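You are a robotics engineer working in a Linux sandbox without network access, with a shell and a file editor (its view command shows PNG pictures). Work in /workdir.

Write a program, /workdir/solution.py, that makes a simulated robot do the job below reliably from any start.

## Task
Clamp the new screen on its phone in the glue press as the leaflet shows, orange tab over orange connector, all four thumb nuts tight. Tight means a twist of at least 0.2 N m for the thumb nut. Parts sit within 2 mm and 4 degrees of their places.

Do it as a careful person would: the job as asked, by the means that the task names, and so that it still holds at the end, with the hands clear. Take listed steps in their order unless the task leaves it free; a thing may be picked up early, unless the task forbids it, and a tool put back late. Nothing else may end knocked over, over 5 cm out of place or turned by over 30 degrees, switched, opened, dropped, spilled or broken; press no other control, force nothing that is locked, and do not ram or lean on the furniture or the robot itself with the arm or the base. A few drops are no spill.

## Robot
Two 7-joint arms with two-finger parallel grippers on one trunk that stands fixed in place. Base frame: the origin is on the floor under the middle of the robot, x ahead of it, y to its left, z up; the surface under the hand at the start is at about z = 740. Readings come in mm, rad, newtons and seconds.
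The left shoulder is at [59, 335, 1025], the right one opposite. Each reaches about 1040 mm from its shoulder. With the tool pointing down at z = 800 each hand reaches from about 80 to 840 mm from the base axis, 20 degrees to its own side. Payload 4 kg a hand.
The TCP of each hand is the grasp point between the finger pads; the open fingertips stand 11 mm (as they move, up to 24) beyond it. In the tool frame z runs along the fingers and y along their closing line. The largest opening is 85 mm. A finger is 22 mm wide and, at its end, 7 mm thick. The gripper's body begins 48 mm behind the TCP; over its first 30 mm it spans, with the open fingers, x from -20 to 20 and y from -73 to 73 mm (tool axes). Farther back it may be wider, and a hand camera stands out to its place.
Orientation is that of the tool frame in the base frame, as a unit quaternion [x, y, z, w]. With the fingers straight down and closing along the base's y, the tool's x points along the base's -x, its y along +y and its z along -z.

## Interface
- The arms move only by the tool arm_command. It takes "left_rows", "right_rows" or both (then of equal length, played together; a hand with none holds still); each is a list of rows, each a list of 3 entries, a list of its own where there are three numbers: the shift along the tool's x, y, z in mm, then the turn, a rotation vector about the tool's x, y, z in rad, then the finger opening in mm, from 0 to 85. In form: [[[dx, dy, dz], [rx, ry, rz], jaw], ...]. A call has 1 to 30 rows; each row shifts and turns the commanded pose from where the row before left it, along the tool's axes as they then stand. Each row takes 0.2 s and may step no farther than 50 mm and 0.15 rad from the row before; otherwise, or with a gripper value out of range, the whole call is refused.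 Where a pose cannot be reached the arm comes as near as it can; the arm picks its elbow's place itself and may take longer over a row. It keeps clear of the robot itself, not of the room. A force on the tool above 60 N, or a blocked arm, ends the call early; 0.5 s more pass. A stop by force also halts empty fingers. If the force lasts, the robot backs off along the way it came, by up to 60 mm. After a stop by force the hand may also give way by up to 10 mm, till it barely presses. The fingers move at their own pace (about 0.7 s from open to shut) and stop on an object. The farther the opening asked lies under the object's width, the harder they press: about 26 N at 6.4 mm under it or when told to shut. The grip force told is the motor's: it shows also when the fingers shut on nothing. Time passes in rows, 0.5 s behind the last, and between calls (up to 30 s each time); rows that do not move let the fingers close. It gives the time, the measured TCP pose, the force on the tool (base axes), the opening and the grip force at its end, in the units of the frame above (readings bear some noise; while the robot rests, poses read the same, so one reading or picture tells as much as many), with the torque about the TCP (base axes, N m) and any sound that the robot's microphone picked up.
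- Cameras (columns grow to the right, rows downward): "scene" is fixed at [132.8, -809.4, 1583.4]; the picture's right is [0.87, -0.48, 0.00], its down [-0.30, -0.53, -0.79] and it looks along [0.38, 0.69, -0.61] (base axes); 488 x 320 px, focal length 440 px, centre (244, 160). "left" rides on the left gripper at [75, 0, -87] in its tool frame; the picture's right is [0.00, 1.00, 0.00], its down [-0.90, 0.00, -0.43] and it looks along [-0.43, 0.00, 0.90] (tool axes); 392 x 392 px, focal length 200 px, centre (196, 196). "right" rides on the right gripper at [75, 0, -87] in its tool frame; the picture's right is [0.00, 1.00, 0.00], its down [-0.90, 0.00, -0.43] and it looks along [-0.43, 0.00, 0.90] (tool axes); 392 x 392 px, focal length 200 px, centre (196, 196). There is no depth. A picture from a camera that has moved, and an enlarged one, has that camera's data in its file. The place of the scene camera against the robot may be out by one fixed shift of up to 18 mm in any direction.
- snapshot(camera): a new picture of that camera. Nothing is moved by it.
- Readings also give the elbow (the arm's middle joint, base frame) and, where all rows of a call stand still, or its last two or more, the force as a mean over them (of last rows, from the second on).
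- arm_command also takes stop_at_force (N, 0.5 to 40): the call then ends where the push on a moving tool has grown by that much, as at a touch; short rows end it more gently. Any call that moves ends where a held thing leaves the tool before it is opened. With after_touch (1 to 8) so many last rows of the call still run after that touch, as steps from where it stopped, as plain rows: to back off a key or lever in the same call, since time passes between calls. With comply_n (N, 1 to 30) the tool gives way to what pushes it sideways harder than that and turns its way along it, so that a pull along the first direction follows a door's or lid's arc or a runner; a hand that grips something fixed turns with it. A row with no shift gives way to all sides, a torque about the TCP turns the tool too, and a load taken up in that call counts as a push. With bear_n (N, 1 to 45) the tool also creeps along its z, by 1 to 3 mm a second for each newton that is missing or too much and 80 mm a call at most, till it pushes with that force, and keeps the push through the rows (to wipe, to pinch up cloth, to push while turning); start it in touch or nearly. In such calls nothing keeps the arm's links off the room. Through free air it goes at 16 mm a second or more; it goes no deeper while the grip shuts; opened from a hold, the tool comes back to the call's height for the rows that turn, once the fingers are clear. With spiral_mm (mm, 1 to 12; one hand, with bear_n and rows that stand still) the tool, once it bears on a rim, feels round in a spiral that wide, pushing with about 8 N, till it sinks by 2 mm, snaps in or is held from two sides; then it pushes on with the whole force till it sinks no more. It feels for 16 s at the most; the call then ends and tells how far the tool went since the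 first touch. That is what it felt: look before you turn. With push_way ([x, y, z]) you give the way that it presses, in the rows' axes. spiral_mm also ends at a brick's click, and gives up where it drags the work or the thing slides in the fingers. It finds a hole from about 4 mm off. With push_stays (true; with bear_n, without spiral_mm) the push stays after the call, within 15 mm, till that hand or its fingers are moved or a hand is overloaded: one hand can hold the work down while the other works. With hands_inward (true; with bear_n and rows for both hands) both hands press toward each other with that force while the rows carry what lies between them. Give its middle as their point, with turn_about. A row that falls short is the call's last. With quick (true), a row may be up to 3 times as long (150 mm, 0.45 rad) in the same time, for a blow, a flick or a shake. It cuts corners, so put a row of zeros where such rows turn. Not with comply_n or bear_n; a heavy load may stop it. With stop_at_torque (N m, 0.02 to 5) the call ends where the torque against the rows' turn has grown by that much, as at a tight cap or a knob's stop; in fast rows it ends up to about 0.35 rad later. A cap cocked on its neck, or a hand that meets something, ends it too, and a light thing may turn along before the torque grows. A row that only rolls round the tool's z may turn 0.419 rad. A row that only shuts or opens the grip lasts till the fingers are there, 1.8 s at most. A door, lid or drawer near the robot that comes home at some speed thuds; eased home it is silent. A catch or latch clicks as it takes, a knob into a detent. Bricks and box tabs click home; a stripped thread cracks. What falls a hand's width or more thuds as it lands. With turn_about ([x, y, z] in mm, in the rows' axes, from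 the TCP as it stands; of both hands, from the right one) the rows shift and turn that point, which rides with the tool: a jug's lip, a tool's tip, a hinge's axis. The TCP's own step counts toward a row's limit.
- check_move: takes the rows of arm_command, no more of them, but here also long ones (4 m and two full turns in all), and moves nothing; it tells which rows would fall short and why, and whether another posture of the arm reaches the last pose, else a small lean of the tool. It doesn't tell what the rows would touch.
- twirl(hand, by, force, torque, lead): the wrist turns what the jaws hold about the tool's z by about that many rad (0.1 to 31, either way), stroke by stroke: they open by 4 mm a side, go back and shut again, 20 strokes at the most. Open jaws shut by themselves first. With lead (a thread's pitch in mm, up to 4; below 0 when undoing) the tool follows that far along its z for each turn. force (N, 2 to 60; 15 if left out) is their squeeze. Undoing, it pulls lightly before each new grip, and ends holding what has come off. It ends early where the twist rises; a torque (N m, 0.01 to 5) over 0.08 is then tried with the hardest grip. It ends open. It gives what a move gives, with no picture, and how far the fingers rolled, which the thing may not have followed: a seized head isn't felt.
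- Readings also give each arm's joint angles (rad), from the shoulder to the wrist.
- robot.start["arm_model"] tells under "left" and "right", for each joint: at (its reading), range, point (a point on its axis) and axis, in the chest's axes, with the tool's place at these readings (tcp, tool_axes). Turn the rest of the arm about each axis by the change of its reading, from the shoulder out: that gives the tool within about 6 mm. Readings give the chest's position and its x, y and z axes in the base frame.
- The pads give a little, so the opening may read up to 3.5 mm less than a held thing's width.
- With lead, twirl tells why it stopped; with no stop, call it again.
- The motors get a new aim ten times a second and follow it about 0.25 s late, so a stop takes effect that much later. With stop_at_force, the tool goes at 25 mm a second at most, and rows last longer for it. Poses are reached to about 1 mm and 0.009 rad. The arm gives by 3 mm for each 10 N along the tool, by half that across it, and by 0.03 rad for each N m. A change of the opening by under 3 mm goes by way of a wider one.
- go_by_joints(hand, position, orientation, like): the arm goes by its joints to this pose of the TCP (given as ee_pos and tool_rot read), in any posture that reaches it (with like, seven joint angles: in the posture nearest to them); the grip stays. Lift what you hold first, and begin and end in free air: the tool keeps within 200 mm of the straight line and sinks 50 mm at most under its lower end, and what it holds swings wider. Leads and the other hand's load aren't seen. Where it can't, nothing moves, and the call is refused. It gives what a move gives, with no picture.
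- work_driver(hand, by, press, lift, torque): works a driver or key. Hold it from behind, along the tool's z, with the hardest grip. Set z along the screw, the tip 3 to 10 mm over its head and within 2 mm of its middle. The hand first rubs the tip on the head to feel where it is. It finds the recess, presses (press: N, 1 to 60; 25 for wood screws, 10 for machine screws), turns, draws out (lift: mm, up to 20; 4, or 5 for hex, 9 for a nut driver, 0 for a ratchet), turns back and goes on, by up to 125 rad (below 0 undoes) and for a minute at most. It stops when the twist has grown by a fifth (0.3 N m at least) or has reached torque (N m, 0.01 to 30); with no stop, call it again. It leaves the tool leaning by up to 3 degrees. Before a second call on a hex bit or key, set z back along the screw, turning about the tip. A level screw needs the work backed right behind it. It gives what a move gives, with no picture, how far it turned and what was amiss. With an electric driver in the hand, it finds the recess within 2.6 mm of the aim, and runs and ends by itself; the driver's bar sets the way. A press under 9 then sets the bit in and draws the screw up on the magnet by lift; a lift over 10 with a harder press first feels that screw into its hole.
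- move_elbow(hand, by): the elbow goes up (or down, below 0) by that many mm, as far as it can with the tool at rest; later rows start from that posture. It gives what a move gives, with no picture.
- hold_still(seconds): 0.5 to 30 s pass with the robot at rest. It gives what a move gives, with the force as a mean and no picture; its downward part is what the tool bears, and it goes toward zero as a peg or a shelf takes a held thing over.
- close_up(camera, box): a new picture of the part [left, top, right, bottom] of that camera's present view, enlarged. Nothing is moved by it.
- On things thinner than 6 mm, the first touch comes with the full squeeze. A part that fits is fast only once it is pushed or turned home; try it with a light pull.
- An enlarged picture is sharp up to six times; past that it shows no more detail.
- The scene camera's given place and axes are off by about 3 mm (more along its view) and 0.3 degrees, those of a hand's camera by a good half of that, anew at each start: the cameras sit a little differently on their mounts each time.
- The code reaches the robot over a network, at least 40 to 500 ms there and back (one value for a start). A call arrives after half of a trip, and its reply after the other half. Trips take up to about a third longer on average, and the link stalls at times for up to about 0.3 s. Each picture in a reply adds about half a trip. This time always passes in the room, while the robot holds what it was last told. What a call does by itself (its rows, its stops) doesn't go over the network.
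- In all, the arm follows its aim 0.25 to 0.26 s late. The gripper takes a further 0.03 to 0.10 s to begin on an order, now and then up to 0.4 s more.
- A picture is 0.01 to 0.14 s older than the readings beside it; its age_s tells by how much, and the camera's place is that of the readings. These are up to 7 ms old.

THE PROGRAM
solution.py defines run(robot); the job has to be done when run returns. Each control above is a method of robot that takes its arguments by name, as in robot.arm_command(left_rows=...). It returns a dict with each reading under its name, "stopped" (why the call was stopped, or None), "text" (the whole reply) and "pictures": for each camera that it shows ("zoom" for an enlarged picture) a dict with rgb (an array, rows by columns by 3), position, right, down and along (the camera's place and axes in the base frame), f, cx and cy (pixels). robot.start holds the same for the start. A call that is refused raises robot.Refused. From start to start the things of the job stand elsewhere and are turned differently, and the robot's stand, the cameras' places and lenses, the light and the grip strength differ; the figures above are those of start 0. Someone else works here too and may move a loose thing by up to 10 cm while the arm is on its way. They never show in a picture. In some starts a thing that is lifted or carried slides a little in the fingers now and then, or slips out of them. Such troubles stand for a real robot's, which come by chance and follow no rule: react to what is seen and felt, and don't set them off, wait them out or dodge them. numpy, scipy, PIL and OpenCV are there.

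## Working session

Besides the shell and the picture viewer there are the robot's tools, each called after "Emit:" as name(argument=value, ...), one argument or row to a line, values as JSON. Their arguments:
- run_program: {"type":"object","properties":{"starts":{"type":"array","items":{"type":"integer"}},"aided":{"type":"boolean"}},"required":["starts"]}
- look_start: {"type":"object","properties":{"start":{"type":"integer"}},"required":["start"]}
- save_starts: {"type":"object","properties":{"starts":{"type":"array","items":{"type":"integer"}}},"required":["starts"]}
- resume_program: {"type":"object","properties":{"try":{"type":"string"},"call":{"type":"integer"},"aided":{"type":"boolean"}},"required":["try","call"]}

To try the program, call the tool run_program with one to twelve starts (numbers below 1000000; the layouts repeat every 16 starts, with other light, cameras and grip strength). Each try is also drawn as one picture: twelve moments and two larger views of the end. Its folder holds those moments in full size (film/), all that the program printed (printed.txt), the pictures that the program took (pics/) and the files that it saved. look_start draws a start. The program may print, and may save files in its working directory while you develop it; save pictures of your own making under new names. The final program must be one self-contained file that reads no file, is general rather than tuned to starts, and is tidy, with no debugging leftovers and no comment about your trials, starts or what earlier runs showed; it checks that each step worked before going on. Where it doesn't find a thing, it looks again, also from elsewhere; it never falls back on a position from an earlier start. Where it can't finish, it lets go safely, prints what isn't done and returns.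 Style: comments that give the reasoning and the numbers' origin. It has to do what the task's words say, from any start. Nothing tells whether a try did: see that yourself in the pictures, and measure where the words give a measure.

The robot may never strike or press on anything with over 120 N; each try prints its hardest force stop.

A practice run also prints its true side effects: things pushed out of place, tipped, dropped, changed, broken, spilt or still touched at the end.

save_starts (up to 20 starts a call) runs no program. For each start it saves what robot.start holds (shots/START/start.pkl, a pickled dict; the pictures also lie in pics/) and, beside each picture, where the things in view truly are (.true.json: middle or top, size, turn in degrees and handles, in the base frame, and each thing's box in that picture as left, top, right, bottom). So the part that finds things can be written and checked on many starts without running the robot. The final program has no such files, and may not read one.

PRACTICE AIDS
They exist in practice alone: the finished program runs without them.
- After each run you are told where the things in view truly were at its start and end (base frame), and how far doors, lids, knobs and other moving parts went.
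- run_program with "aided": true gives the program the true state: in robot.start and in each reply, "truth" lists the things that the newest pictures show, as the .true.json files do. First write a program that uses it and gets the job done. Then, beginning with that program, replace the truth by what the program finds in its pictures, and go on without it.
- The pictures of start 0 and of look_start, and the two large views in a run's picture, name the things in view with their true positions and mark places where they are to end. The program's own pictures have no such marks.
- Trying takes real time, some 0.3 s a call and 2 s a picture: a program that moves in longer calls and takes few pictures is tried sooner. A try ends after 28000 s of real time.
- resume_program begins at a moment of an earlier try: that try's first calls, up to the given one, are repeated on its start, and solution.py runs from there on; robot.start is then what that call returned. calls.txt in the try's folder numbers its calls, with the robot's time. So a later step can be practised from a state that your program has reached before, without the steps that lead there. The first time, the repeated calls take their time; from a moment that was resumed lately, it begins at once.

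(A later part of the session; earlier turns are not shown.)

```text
truly, at the start (base frame, mm): phone mould middle [746.0, 389.0, 749.0], turned 22.0 degrees; open phone middle [601.0, 308.0, 757.0], turned -83.0 degrees; replacement screen middle [511.0, 297.0, 754.0], turned -83.0 degrees; pressure pad middle [736.0, 53.0, 744.0], turned 87.0 degrees; press plate middle [680.0, -162.0, 756.0], turned 80.0 degrees; rubber buffer middle [480.0, -137.0, 745.0], turned -121.0 degrees; rubber buffer middle [433.0, 64.0, 745.0], turned -35.0 degrees; rubber buffer middle [440.0, -181.0, 745.0], turned 46.0 degrees; rubber buffer middle [438.0, -326.0, 745.0], turned -2.0 degrees; thumb nut middle [602.0, 170.0, 747.0], turned 134.0 degrees; thumb nut middle [494.0, 22.0, 747.0], turned -39.0 degrees; thumb nut middle [496.0, -78.0, 747.0], turned -37.0 degrees; thumb nut middle [603.0, -306.0, 747.0], turned 142.0 degrees; screen parts board middle [601.0, 308.0, 746.0], turned -83.0 degrees
truly, at the end (base frame, mm): phone mould middle [625.0, 50.0, 757.0], turned -90.0 degrees; open phone middle [625.0, 50.0, 762.0], turned -90.0 degrees; replacement screen middle [625.0, 51.0, 766.0], turned -90.0 degrees; pressure pad middle [626.0, 50.0, 772.0], turned 90.0 degrees; press plate middle [625.0, 50.0, 793.0], turned 91.0 degrees; rubber buffer middle [672.0, 94.0, 790.0], turned -125.0 degrees; rubber buffer middle [578.0, 93.0, 790.0], turned -93.0 degrees; thumb nut middle [672.0, 94.0, 802.0], turned -131.0 degrees; thumb nut middle [578.0, 94.0, 802.0], turned 9.0 degrees; thumb nut middle [672.0, 6.0, 802.0], turned 46.0 degrees; thumb nut middle [578.0, 6.0, 802.0], turned -122.0 degrees; screen parts board middle [601.0, 308.0, 746.0], turned -83.0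 degrees; loan phone middle [678.0, -475.0, 814.0], turned -90.0 degrees; loan phone middle [726.0, -475.0, 814.0], turned -90.0 degrees
7.0 F[ 0.7 -4.7  0.5] T[ 0.18 -0.19  0.31] el[ 397.  226. 1258.] q7 -0.67  
    #754 t1293.4 arm_co l n1 {} p[578.8   7.3 818.2] w36.2 g0.1 F[ 0.6 -0.4 -0.1] T[ 0.02 -0.02  0.03] el[ 394.  230. 1258.] q7 -0.653  
== 26 check the nuts call 754 t 1293 real 1781 cpu 76
    #755 t1294.7 arm_co l n2 {} p[578.9   5.8 869. ] w36.2 g0.0 F[-0.1  1.  -0.6] T[ 0.    0.01 -0.03] el[ 387.  237. 1277.] q7 -0.637  
    #756 t1297.1 arm_co l n5 {} p[671.8  94.6 869.8] w36.2 g0.1 F[ 0.2 -0.2  0. ] T[ 0.02  0.01 -0.03] el[ 413.  261. 1244.] q7 -0.93  
    #757 t1300.0 arm_co l n11 {'stop_at_force': 6.0} p[672.4  94.9 817.8] w36.2 g0.0 F[-0.3  0.6  0.8] T[-0.03  0.02 -0.01] el[ 425.  257. 1224.] q7 -0.953  
    #758 t1300.9 arm_co l n1 {'stop_at_force': 3} p[671.7  93.9 818. ] w36.2 g0.1 F[-0.1  0.6 -0.5] T[-0.01  0.05 -0.02] el[ 426.  260. 1225.] q7 -0.955  
    #759 t1302.0 arm_co l n1 {} p[671.4  93.6 818.1] w24.9 g26.7 F[ 1.5 -2.5  0.3] T[-0.07 -0.03  0.07] el[ 420.  258. 1226.] q7 -0.96  
    #760 t1302.9 arm_co l n1 {} p[671.5  93.7 818.1] w25.2 g27.3 F[-0.9 -0.9  1.2] T[-0.13 -0.06  0.37] el[ 424.  260. 1225.] q7 -0.909  
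    #761 t1303.8 arm_co l n1 {} p[672.   93.9 818. ] w25.2 g26.6 F[ 0.2  0.4 -0.2] T[-0.01  0.06  0.4 ] el[ 426.  264. 1226.] q7 -0.845  
    #762 t1304.7 arm_co l n1 {} p[671.2  93.7 818. ] w25.6 g26.6 F[ 2.9 -1.2 -0.5] T[ 0.14 -0.07  0.28] el[ 425.  267. 1222.] q7 -0.785  
    #763 t1305.8 arm_co l n1 {} p[670.6  93.7 819. ] w36.4 g0.0 F[ 0.8  0.2 -0.1] T[ 0.01 -0.01  0.02] el[ 424.  263. 1222.] q7 -0.771  
    #764 t1306.9 arm_co l n1 {} p[670.6  93.8 819.2] w44.5 g0.1 F[-0.2 -0.3  0.1] T[ 0.02 -0.01  0.01] el[ 424.  263. 1222.] q7 -0.771  
    #765 t1308.7 arm_co l n2 {} p[670.4  96.2 868.9] w44.5 g0.1 F[0.1 0.7 0.6] T[-0.01  0.01 -0.03] el[ 411.  263. 1243.] q7 -0.747  
    #766 t1311.4 arm_co l n6 {} p[505.3 259.5 947.6] w44.5 g0.1 F[ 0.2 -0.3  0.1] T[ 0.02  0.04 -0.01] el[ 253.  378. 1394.] q7 -0.894  
    #767 t1312.5 move_e l n0 {'hand': 'left', 'by': 25.852596626433318} p[505.3 259.5 947.5] w44.5 g0.0 F[-0.2 -0.1  0.2] T[ 0.   -0.02  0.03] el[ 250.  372. 1398.] q7 -0.867  
    #768 t1313.8 arm_co l n3 {} p[421.4 345.8 987.4] w44.5 g0.0 F[-0.5 -0.1 -0.2] T[-0.02 -0.03 -0.03] el[ 142.  378. 1432.] q7 -0.693  
    #769 t1314.9 arm_co l n1 {} p[ 394.8  371.5 1001.3] w44.5 g0.0 F[ 0.4 -0.2  0.2] T[-0.04  0.03  0.  ] el[ 108.  365. 1442.] q7 -0.62  
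The screen is clamped on its phone, with all four thumb nuts tight.
END call 769 t 1315 real 1809

start 31: the program ran to its end; ended at 730 s after 393 calls; force stops 0; side effects: none; picture: runs/016_start31/film.png
truly, at the start (base frame, mm): phone mould middle [764.0, 363.0, 751.0], turned 113.0 degrees; open phone middle [635.0, 360.0, 757.0], turned -87.0 degrees; replacement screen middle [545.0, 355.0, 754.0], turned -87.0 degrees; pressure pad middle [531.0, 52.0, 744.0], turned -106.0 degrees; press plate middle [749.0, -123.0, 756.0], turned -75.0 degrees; rubber buffer middle [816.0, 56.0, 745.0], turned 11.0 degrees; rubber buffer middle [520.0, 198.0, 745.0], turned 12.0 degrees; rubber buffer middle [624.0, -31.0, 745.0], turned 93.0 degrees; rubber buffer middle [488.0, -152.0, 745.0], turned 151.0 degrees; thumb nut middle [469.0, 194.0, 747.0], turned 115.0 degrees; thumb nut middle [683.0, -252.0, 747.0], turned -162.0 degrees; thumb nut middle [616.0, -74.0, 747.0], turned 72.0 degrees; thumb nut middle [592.0, -243.0, 747.0], turned -128.0 degrees; screen parts board middle [635.0, 360.0, 746.0], turned -87.0 degrees; loan phone middle [728.0, -425.0, 814.0], turned -90.0 degrees; loan phone middle [776.0, -425.0, 814.0], turned -90.0 degrees
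truly, at the end (base frame, mm): phone mould middle [675.0, 100.0, 757.0], turned 90.0 degrees; open phone middle [675.0, 101.0, 762.0], turned -90.0 degrees; replacement screen middle [675.0, 101.0, 766.0], turned -90.0 degrees; pressure pad middle [675.0, 100.0, 772.0], turned -90.0 degrees; press plate middle [676.0, 101.0, 793.0], turned -90.0 degrees; rubber buffer middle [628.0, 56.0, 790.0], turned 40.0 degrees; rubber buffer middle [721.0, 144.0, 790.0], turned 55.0 degrees; rubber buffer middle [722.0, 56.0, 790.0], turned 92.0 degrees; rubber buffer middle [629.0, 144.0, 790.0], turned -177.0 degrees; thumb nut middle [722.0, 144.0, 807.0], turned -6.0 degrees; thumb nut middle [683.0, -252.0, 747.0], turned -162.0 degrees; thumb nut middle [722.0, 56.0, 807.0], turned 32.0 degrees; thumb nut middle [592.0, -243.0, 747.0], turned -128.0 degrees; screen parts board middle [635.0, 360.0, 746.0], turned -87.0 degrees; loan phone middle [728.0, -425.0, 814.0], turned -90.0 degrees
l n7 {} p[ 518.9  377.6 1040. ] w60.3 g0.1 F[-0.2  0.3 -0.3] T[ 0.02  0.   -0.02] el[ 212.  338. 1416.] q7 -1.428  
   fit parts board v[377, 378, 381, 382, 384, 385] [634.91 359.14 739.84] yaw 92.96 tilt [0. 0.] share 0.88 moved [0.31 0.82 0.  ]
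   fit thumb nut v[378, 377, 382] [ 681.74 -251.52  739.84] yaw -90.14 tilt [0. 0.] share 0.79 moved [-1.14 -1.59 -0.  ]
   fit thumb nut v[378, 377, 382] [ 590.96 -242.6   739.84] yaw -90.14 tilt [-0.  0.] share 1.00 moved [-0.39 -0.04 -0.  ]
== 13 set the nuts on the studs call 385 t 701 real 1013 cpu 99
   plan thumb nut [ 681.74 -251.52] right cost 0.93 lean 5 hold [ 3.44 -3.44 27.18] rolls 3.80 3.85
   plan thumb nut [ 590.96 -242.6 ] right cost 2.57 lean 5 hold [ 4.7  -1.26 27.18] rolls 4.29 3.84
    #386 t711.5 arm_co l n4 {} p[390.2 369.6 999.8] w60.3 g0.0 F[-0.7  1.3 -0.1] T[-0.02  0.02  0.  ] el[ 107.  335. 1443.] q7 -1.45  
    #387 t715.1 arm_co r n10 {} p[ 678.3 -255.8  875. ] w36.2 g0.0 F[ 0.1 -0.8 -0.3] T[-0.03  0.    0.  ] el[ 374. -329. 1305.] q7 0.641  
   fit thumb nut v[388] [ 683.71 -251.45  739.84] yaw -90.14 tilt [0. 0.] share 0.62 moved [-0.08  1.97 -0.  ]
   fit thumb nut v[388] [ 683.44 -251.68  738.89] yaw -90.14 tilt [0.39 0.24] share 1.00 moved [ 0.15  1.7  -0.95]
   plan thumb nut [ 683.44 -251.68] right cost 0.86 lean 5 hold [ 3.44 -3.44 27.18] rolls 3.80 3.85
    #389 t721.8 arm_co r n19 {'stop_at_force': 6.0} p[ 680.  -255.7  782. ] w36.2 g0.0 F[-0.5 -0.2 -0.5] T[ 0.   -0.03  0.03] el[ 403. -326. 1263.] q7 0.639  
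   fit thumb nut v[388, 390] [ 683.72 -251.44  739.84] yaw -90.14 tilt [0. 0.] share 0.56 moved [-0.24  0.27 -0.  ]
   fit thumb nut v[388, 390] [ 682.85 -252.21  738.88] yaw -90.06 tilt [3.27 2.74] share 0.59 moved [ 0.53 -0.59 -0.01]
   fit thumb nut v[390] [ 683.72 -251.47  739.8 ] yaw -90.14 tilt [ 0. -0.] share 0.54 moved [ 0.03  0.   -0.04]
  TROUBLE the thumb nut has been moved call 390
set the nuts on the studs: the thumb nut has been moved
    #391 t724.2 arm_co r n1 {} p[ 680.  -255.4  782.2] w44.3 g0.1 F[ 0.2 -0.6  0.8] T[ 0.02 -0.01  0.02] el[ 406. -327. 1265.] q7 0.641  
    #392 t726.4 arm_co r n3 {} p[ 680.4 -255.4  874.5] w44.3 g0.1 F[-0.4 -0.1  0.4] T[-0.03 -0.02  0.01] el[ 378. -329. 1304.] q7 0.641  
    #393 t730.0 arm_co r n10 {} p[ 350.8 -478.9  999.4] w44.3 g0.1 F[-0.8 -0.2 -0.5] T[-0.03  0.02 -0.01] el[  96. -355. 1440.] q7 0.674  
Not done: set the nuts on the studs; run the nuts down; tighten the nuts; check the nuts
END call 393 t 730 real 1039
```

```bash
cd /workdir; ls dev runs | head -80; wc -l dev/p*.py; cat dev/p1_model.py
```

```text
dev:
an1.py
an2.py
an3.py
an4.py
an5.py
an6.py
base0.py
build.py
ed.py
hooks.py
layouts.py
off.py
p1_model.py
p2_vision.py
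p3_arm.py
p4_plan.py
p5_job.py
pr.sh
t1.py
t10.py
t11.py
t12.py
t13.py
t2.py
t3.py
t4.py
t5.py
t6.py
t7.py
t8.py
t9.py
x1.py
x2.py
x3.py

runs:
002_start0
003_start5
004_start0
005_start0
006_start0
007_start0
008_start0
009_start0
010_start0
011_start0
012_start0
013_start0
014_start1
014_start13
014_start3
014_start5
015_start3
016_start16
016_start18
016_start20
016_start21
016_start22
016_start23
016_start24
016_start25
016_start26
016_start29
016_start30
016_start31
  322 dev/p1_model.py
  288 dev/p2_vision.py
  246 dev/p3_arm.py
  313 dev/p4_plan.py
  595 dev/p5_job.py
 1764 total
"""Clamp a new screen on its phone in the glue press.

The leaflet's order is: mould, phone, screen, pressure pad, press plate, four rubber buffers,
four thumb nuts. The hand cameras first survey the bench and are calibrated on the press. Each
part is then looked at closely, gripped, measured in the fingers, lowered by feel and looked at
again in its place. Last, the nuts are tightened crosswise against the wrist's torque reading.

Lengths are in mm, angles in rad, forces in N. A pose is a 4 x 4 matrix in the base frame.
"""
from dataclasses import dataclass
from functools import lru_cache
from itertools import product

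import cv2
import numpy as np
from scipy.ndimage import gaussian_filter1d, map_coordinates
from scipy.optimize import linprog
from scipy.spatial.transform import Rotation

# ------------------------------------------------------------------------------------------------
# Poses
# ------------------------------------------------------------------------------------------------

UP = np.array([0.0, 0.0, 1.0])


def rotation(vector):
    return cv2.Rodrigues(np.array(vector, float))[0]


def pose_of(position=(0, 0, 0), axes=np.eye(3)):
    pose = np.eye(4)
    pose[:3, :3], pose[:3, 3] = axes, position
    return pose


def level_pose(x=0.0, y=0.0, z=0.0, yaw=0.0):
    return pose_of((x, y, z), rotation(yaw * UP))


def shifted(pose, shift):
    """The pose moved along the base axes."""
    return pose_of(pose[:3, 3] + shift, pose[:3, :3])


def nudged(pose, change):
    """The pose after a shift and a turn (six numbers) along its own axes."""
    return pose @ pose_of(change[:3], rotation(change[3:]))


def raised(pose, height):
    return shifted(pose, height * UP)


def change_between(pose, other):
    """The shift and turn that nudge the one pose into the other."""
    step = inverse(pose) @ other
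    return np.r_[step[:3, 3], Rotation.from_matrix(step[:3, :3]).as_rotvec()]


def inverse(pose):
    return np.linalg.inv(pose)


def carry(pose, points):
    """Points given in the pose's own frame, in the frame that the pose is given in."""
    return np.asarray(points, float) @ pose[:3, :3].T + pose[:3, 3]


def yaw_of(pose):
    return np.arctan2(pose[1, 0], pose[0, 0])


def tilt_of(pose):
    return np.arccos(np.clip(pose[2, 2], -1, 1))


def wrapped(angle, period=2 * np.pi):
    return (angle + period / 2) % period - period / 2


def apart(pose, other):
    """Distance as seen from above."""
    return np.linalg.norm(pose[:2, 3] - other[:2, 3])


def ramp(value, low, high):
    return np.clip((value - low) / (high - low), 0, 1)


# ------------------------------------------------------------------------------------------------
# The parts. Outlines were measured in calibrated close-ups, heights by touch. A part's frame has
# its origin in the middle of its underside, x along its length (towards the orange end) and z up.
# ------------------------------------------------------------------------------------------------

@dataclass
class Edges:
    """Points on edges that have one colour on their inner side."""
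    colour: str
    points: np.ndarray   # x, y
    normals: np.ndarray  # pointing outward
    section: list        # corners of the wall under these points: (mm outward, z)


def side(colour, start, end, section, pitch=5.0):
    """A straight edge; the inside lies to the left on the way from start to end."""
    start, end = np.array(start, float), np.array(end, float)
    length = np.linalg.norm(end - start)
    points = np.linspace(start, end, max(3, int(length / pitch) + 1))
    dx, dy = (end - start) / length
    return Edges(colour, points, np.tile([dy, -dx], (len(points), 1)), section)


def joined(pieces):
    return Edges(pieces[0].colour, np.vstack([p.points for p in pieces]),
                 np.vstack([p.normals for p in pieces]), pieces[0].section)


def rectangle(colour, x0, x1, y, section, corner=2.0, pitch=5.0):
    return joined([side(colour, (x0 + corner, -y), (x1 - corner, -y), section, pitch),
                   side(colour, (x1, corner - y), (x1, y - corner), section, pitch),
                   side(colour, (x1 - corner, y), (x0 + corner, y), section, pitch),
                   side(colour, (x0, y - corner), (x0, corner - y), section, pitch)])


def circle(colour, radius, section, count=48, middle=(0, 0)):
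    angles = np.arange(count) * 2 * np.pi / count
    normals = np.stack([np.cos(angles), np.sin(angles)], 1)
    return Edges(colour, np.add(middle, radius * normals), normals, section)


def mirrored(edges):
    """The edges and their mirror images in the other three quadrants."""
    return joined([Edges(edges.colour, edges.points * sign, edges.normals * sign, edges.section)
                   for sign in ((1, 1), (-1, 1), (1, -1), (-1, -1))])


def wall(height):
    return [(0, 0), (0, height)]


def rounded(height, radius, foot=0.0):
    """A wall whose upper edge is rounded."""
    arc = np.linspace(0, np.pi / 2, 5)
    return [(0, foot), *zip(radius * (np.cos(arc) - 1), height + radius * (np.sin(arc) - 1))]


def printed(z):
    return [(0, z)]


@dataclass(eq=False)
class Kind:
    """What is known beforehand about one sort of part."""
    name: str
    size: tuple            # length, width, height
    edges: list
    spot: tuple            # colour and x, y of a patch from which the search for it starts
    period: float = np.pi  # it is the same after this turn; 0 for a round part
    grip: float = 0.0      # width between the fingers
    tips: float = 0.0      # height of the fingertips over its underside when it is gripped
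    posts: tuple = ()      # x, y, radius and top of round things that stand on it

    @property
    def round(self):
        return self.period == 0


QUADRANTS = [(1, 1), (-1, -1), (1, -1), (-1, 1)]  # crosswise, the order for tightening

# The press's frame lies in the top of its base, with x along the phone.
BASE_HEIGHT = 12.0
STUDS = [(44.0 * a, 46.5 * b) for a, b in QUADRANTS]
RIVETS = [(77.0 * a, 55.0 * b) for a, b in QUADRANTS]
STUD_HEIGHT, SHOULDER_HEIGHT, GUIDE_HEIGHT = 49.1, 22.0, 4.0
BOARD_HEIGHT, PEDESTAL_HEIGHT = 5.7, 12.7  # the parts board, and its rests for phone and screen
MOULD_FLOOR, PHONE_FLOOR = 5.5, 7.3
KNOB_TOP = 32.0
PITCH = 1.0  # M6 thread

RIVET_EDGES = joined([circle('metal', 3.9, printed(0.4), 16, rivet) for rivet in RIVETS])
PRESS = Kind('press', (174, 130, 0), spot=('metal', RIVETS[0]),
             edges=[RIVET_EDGES, rectangle('shaded', -87, 87, 65, printed(0), 8, 12)],
             posts=tuple((*stud, *post) for stud in STUDS
                         for post in ((3, STUD_HEIGHT), (6, SHOULDER_HEIGHT))))
BOARD = Kind('parts board', (160, 270, BOARD_HEIGHT), spot=('metal', (65, 120)),
             edges=[rectangle('metal', -80, 80, 135, wall(BOARD_HEIGHT), 8, 12)])
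MOULD = Kind('mould', (126, 60, 9.5), spot=('green', (0, 0)), grip=60, tips=1.5, edges=[
    mirrored(side('green', (38, 29.9), (2, 29.9), wall(5))),
    mirrored(side('green', (57, 29.9), (45, 29.9), wall(8.5), 4)),
    mirrored(side('green', (62.9, 1), (62.9, 5), wall(5))),
    mirrored(side('green', (62.9, 13), (62.9, 25), wall(5) + [(-1.2, 8.5)], 4))])
PHONE = Kind('phone', (116, 52, 8.6), spot=('yellow', (47, 0)), period=2 * np.pi, grip=52, tips=1.8,
             edges=[rectangle('yellow', 39.65, 53.8, 9.0, printed(PHONE_FLOOR), pitch=2.5),
                    rectangle('dark', -19.85, 33.9, 20.0, printed(PHONE_FLOOR)),
                    rectangle('green', -49.75, -24.0, 20.0, printed(PHONE_FLOOR), pitch=4)])
SCREEN = Kind('screen', (112.6, 48.6, 2.6), spot=('yellow', (50, 0)), period=2 * np.pi, grip=48.6,
              tips=-0.4, edges=[
                  rectangle('yellow', 43.7, 56.1, 9.05, printed(2.7), pitch=2),
                  mirrored(side('dark', (51, 24.3), (2, 24.3), printed(2.6))),
                  mirrored(side('dark', (56.1, 12), (56.1, 20), printed(2.6), 2.5)),
                  side('dark', (-56.1, 9), (-56.1, -9), printed(2.6), 3)])
PAD = Kind('pressure pad', (112, 48, 9), spot=('red', (0, 0)), grip=48, tips=2.0,
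           edges=[rectangle('red', -56, 56, 24, rounded(9, 2), 5, 4)])
# The plate is gripped by its knob, whose head is 26 mm wide and stands 16 to 32 mm high.
PLATE = Kind('press plate', (132, 120, 8), spot=('dark', (0, 0)), grip=26, tips=12.0,
             posts=((0, 0, 13, KNOB_TOP),),
             edges=[rectangle('pale', -66, 66, 60, rounded(8, 1.6), 4),
                    circle('dark', 12.7, [(0, 16), (0, 30.2)], 24)])
BUFFER = Kind('rubber buffer', (18, 18, 10), spot=('yellow', (0, 0)), period=0, grip=18, tips=1.8,
              edges=[circle('yellow', 8.95, wall(9.8))])
# The nut's head has twelve sides, 26 mm across the corners, and stands on a neck 4 mm high.
NUT = Kind('thumb nut', (26, 26, 14), spot=('dark', (0, 0)), period=0, grip=26, tips=2.5,
           edges=[circle('dark', 12.65, [(0, 4.2), (0, 13.7)])])

NEEDED = {MOULD: 1, PHONE: 1, SCREEN: 1, PAD: 1, PLATE: 1, BUFFER: 4, NUT: 4}  # in leaflet order
# The heights of their undersides over the press's base.
PHONE_LEVEL, SCREEN_LEVEL, PAD_LEVEL, PLATE_LEVEL, BUFFER_LEVEL, NUT_LEVEL = np.cumsum(
    [MOULD_FLOOR, PHONE_FLOOR] + [kind.size[2] for kind in (SCREEN, PAD, PLATE, BUFFER)])


@dataclass(eq=False)
class Part:
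    kind: Kind
    pose: np.ndarray

    @property
    def top(self):
        posts = [self.pose[2, 3] + top for *_, top in self.kind.posts]
        return max([*self.corners()[:, 2], *posts])

    def corners(self, margin=0.0):
        """The corners of a box round the part."""
        length, width, height = self.kind.size
        return carry(self.pose, [(a * (length / 2 + margin), b * (width / 2 + margin), z)
                                 for a, b in QUADRANTS for z in (0, height)])

    def beside(self, points):
        """How far points lie outside the part's outline (below 0: inside), and how far over it."""
        local = carry(inverse(self.pose), points)
        length, width, height = self.kind.size
        if self.kind.round:
            return np.hypot(local[..., 0], local[..., 1]) - length / 2, local[..., 2] - height
        out = abs(local[..., :2]) - (length / 2, width / 2)
        return (np.linalg.norm(np.maximum(out, 0), axis=-1) + np.minimum(out.max(-1), 0),
                local[..., 2] - height)

    def clearance(self, points):
        """How near the points come to the part, if within 8 mm. Heights count fourfold, being
        known that much better than places."""
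        points = points[points[:, 2] < self.top + 2]
        if len(points) == 0:
            return 8.0
        aside, over = self.beside(points)
        gaps = [np.maximum(aside, 4 * over).min()]
        local = carry(inverse(self.pose), points)
        for x, y, radius, top in self.kind.posts:
            aside = np.hypot(local[:, 0] - x, local[:, 1] - y) - radius
            gaps.append(np.maximum(aside, 4 * (local[:, 2] - top)).min())
        return min(gaps)


# ------------------------------------------------------------------------------------------------
# The hand, in the tool's frame
# ------------------------------------------------------------------------------------------------

TOOL_DOWN = np.diag([-1.0, 1.0, -1.0])
CAMERA_PITCH = np.arctan2(0.43, 0.9028)
NOMINAL_MOUNT = pose_of((75, 0, -87.5), np.array([
    [0, 1, 0], [-np.cos(CAMERA_PITCH), 0, -np.sin(CAMERA_PITCH)],
    [-np.sin(CAMERA_PITCH), 0, np.cos(CAMERA_PITCH)]]).T)
FINGER_HALF_WIDTH, FINGER_THICKNESS = 11.0, 7.3


def tip_reach(opening):
    """How far the fingertips stand beyond the TCP. They swing on a link 57.5 mm long, whose end
    stands 37 mm out when they are open: 10.8 mm then, 23.9 mm when they are shut."""
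    return 10.8 + np.sqrt(57.5 ** 2 - (37 - (85 - opening) / 2) ** 2) - 44.0


def prism(x_range, outline):
    """The 2 x 2 x 2 corners of a body with a four-sided outline in y and z."""
    return np.array([[(x, y, z) for y, z in outline] for x in x_range], float).reshape(2, 2, 2, 3)


def block(x_range, y_range, z_range):
    return prism(x_range, list(product(y_range, z_range)))


def finger_bodies(opening):
    """The pad, its carrier and the links of both fingers."""
    tip, face = tip_reach(opening), opening / 2
    one = [block((-FINGER_HALF_WIDTH, FINGER_HALF_WIDTH), (face, face + FINGER_THICKNESS),
                 (tip - 38, tip)),
           prism((-13.5, 13.5), [(face + 3, tip - 48), (face + 6, tip - 19),
                                 (face + 28, tip - 48), (face + 12, tip - 19)]),
           prism((-20, 20), [(7, -78), (face + 2, tip - 39), (70, -78), (face + 31, tip - 46)])]
    return one + [body * (1, -1, 1) for body in one]


PALM = block((-20, 20), (-45, 45), (-78, -48))
HOUSING = block((-40, 40), (-45, 45), (-140, -78))
CAMERA_BODY = block((50, 105), (-25, 25), (-118, -78))
HAND_CORNERS = np.reshape(finger_bodies(85) + [HOUSING, CAMERA_BODY], (-1, 3))


def filled(body, pitch):
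    """Points all through a body, no farther apart than the pitch."""
    for axis in range(3):
        first, last = np.moveaxis(body, axis, 0)
        count = int(np.ceil(np.linalg.norm(last - first, axis=-1).max() / pitch)) + 1
        body = np.linspace(first, last, count, axis=axis)
    return body.reshape(-1, 3)


@lru_cache(maxsize=None)
def hand_points(opening, shut):
    """Points of the hand as it shuts from one opening to another."""
    fingers = [filled(body, 6) for width in (opening, shut) for body in finger_bodies(width)]
    return np.vstack(fingers + [filled(body, 20) for body in (PALM, HOUSING, CAMERA_BODY)])
```

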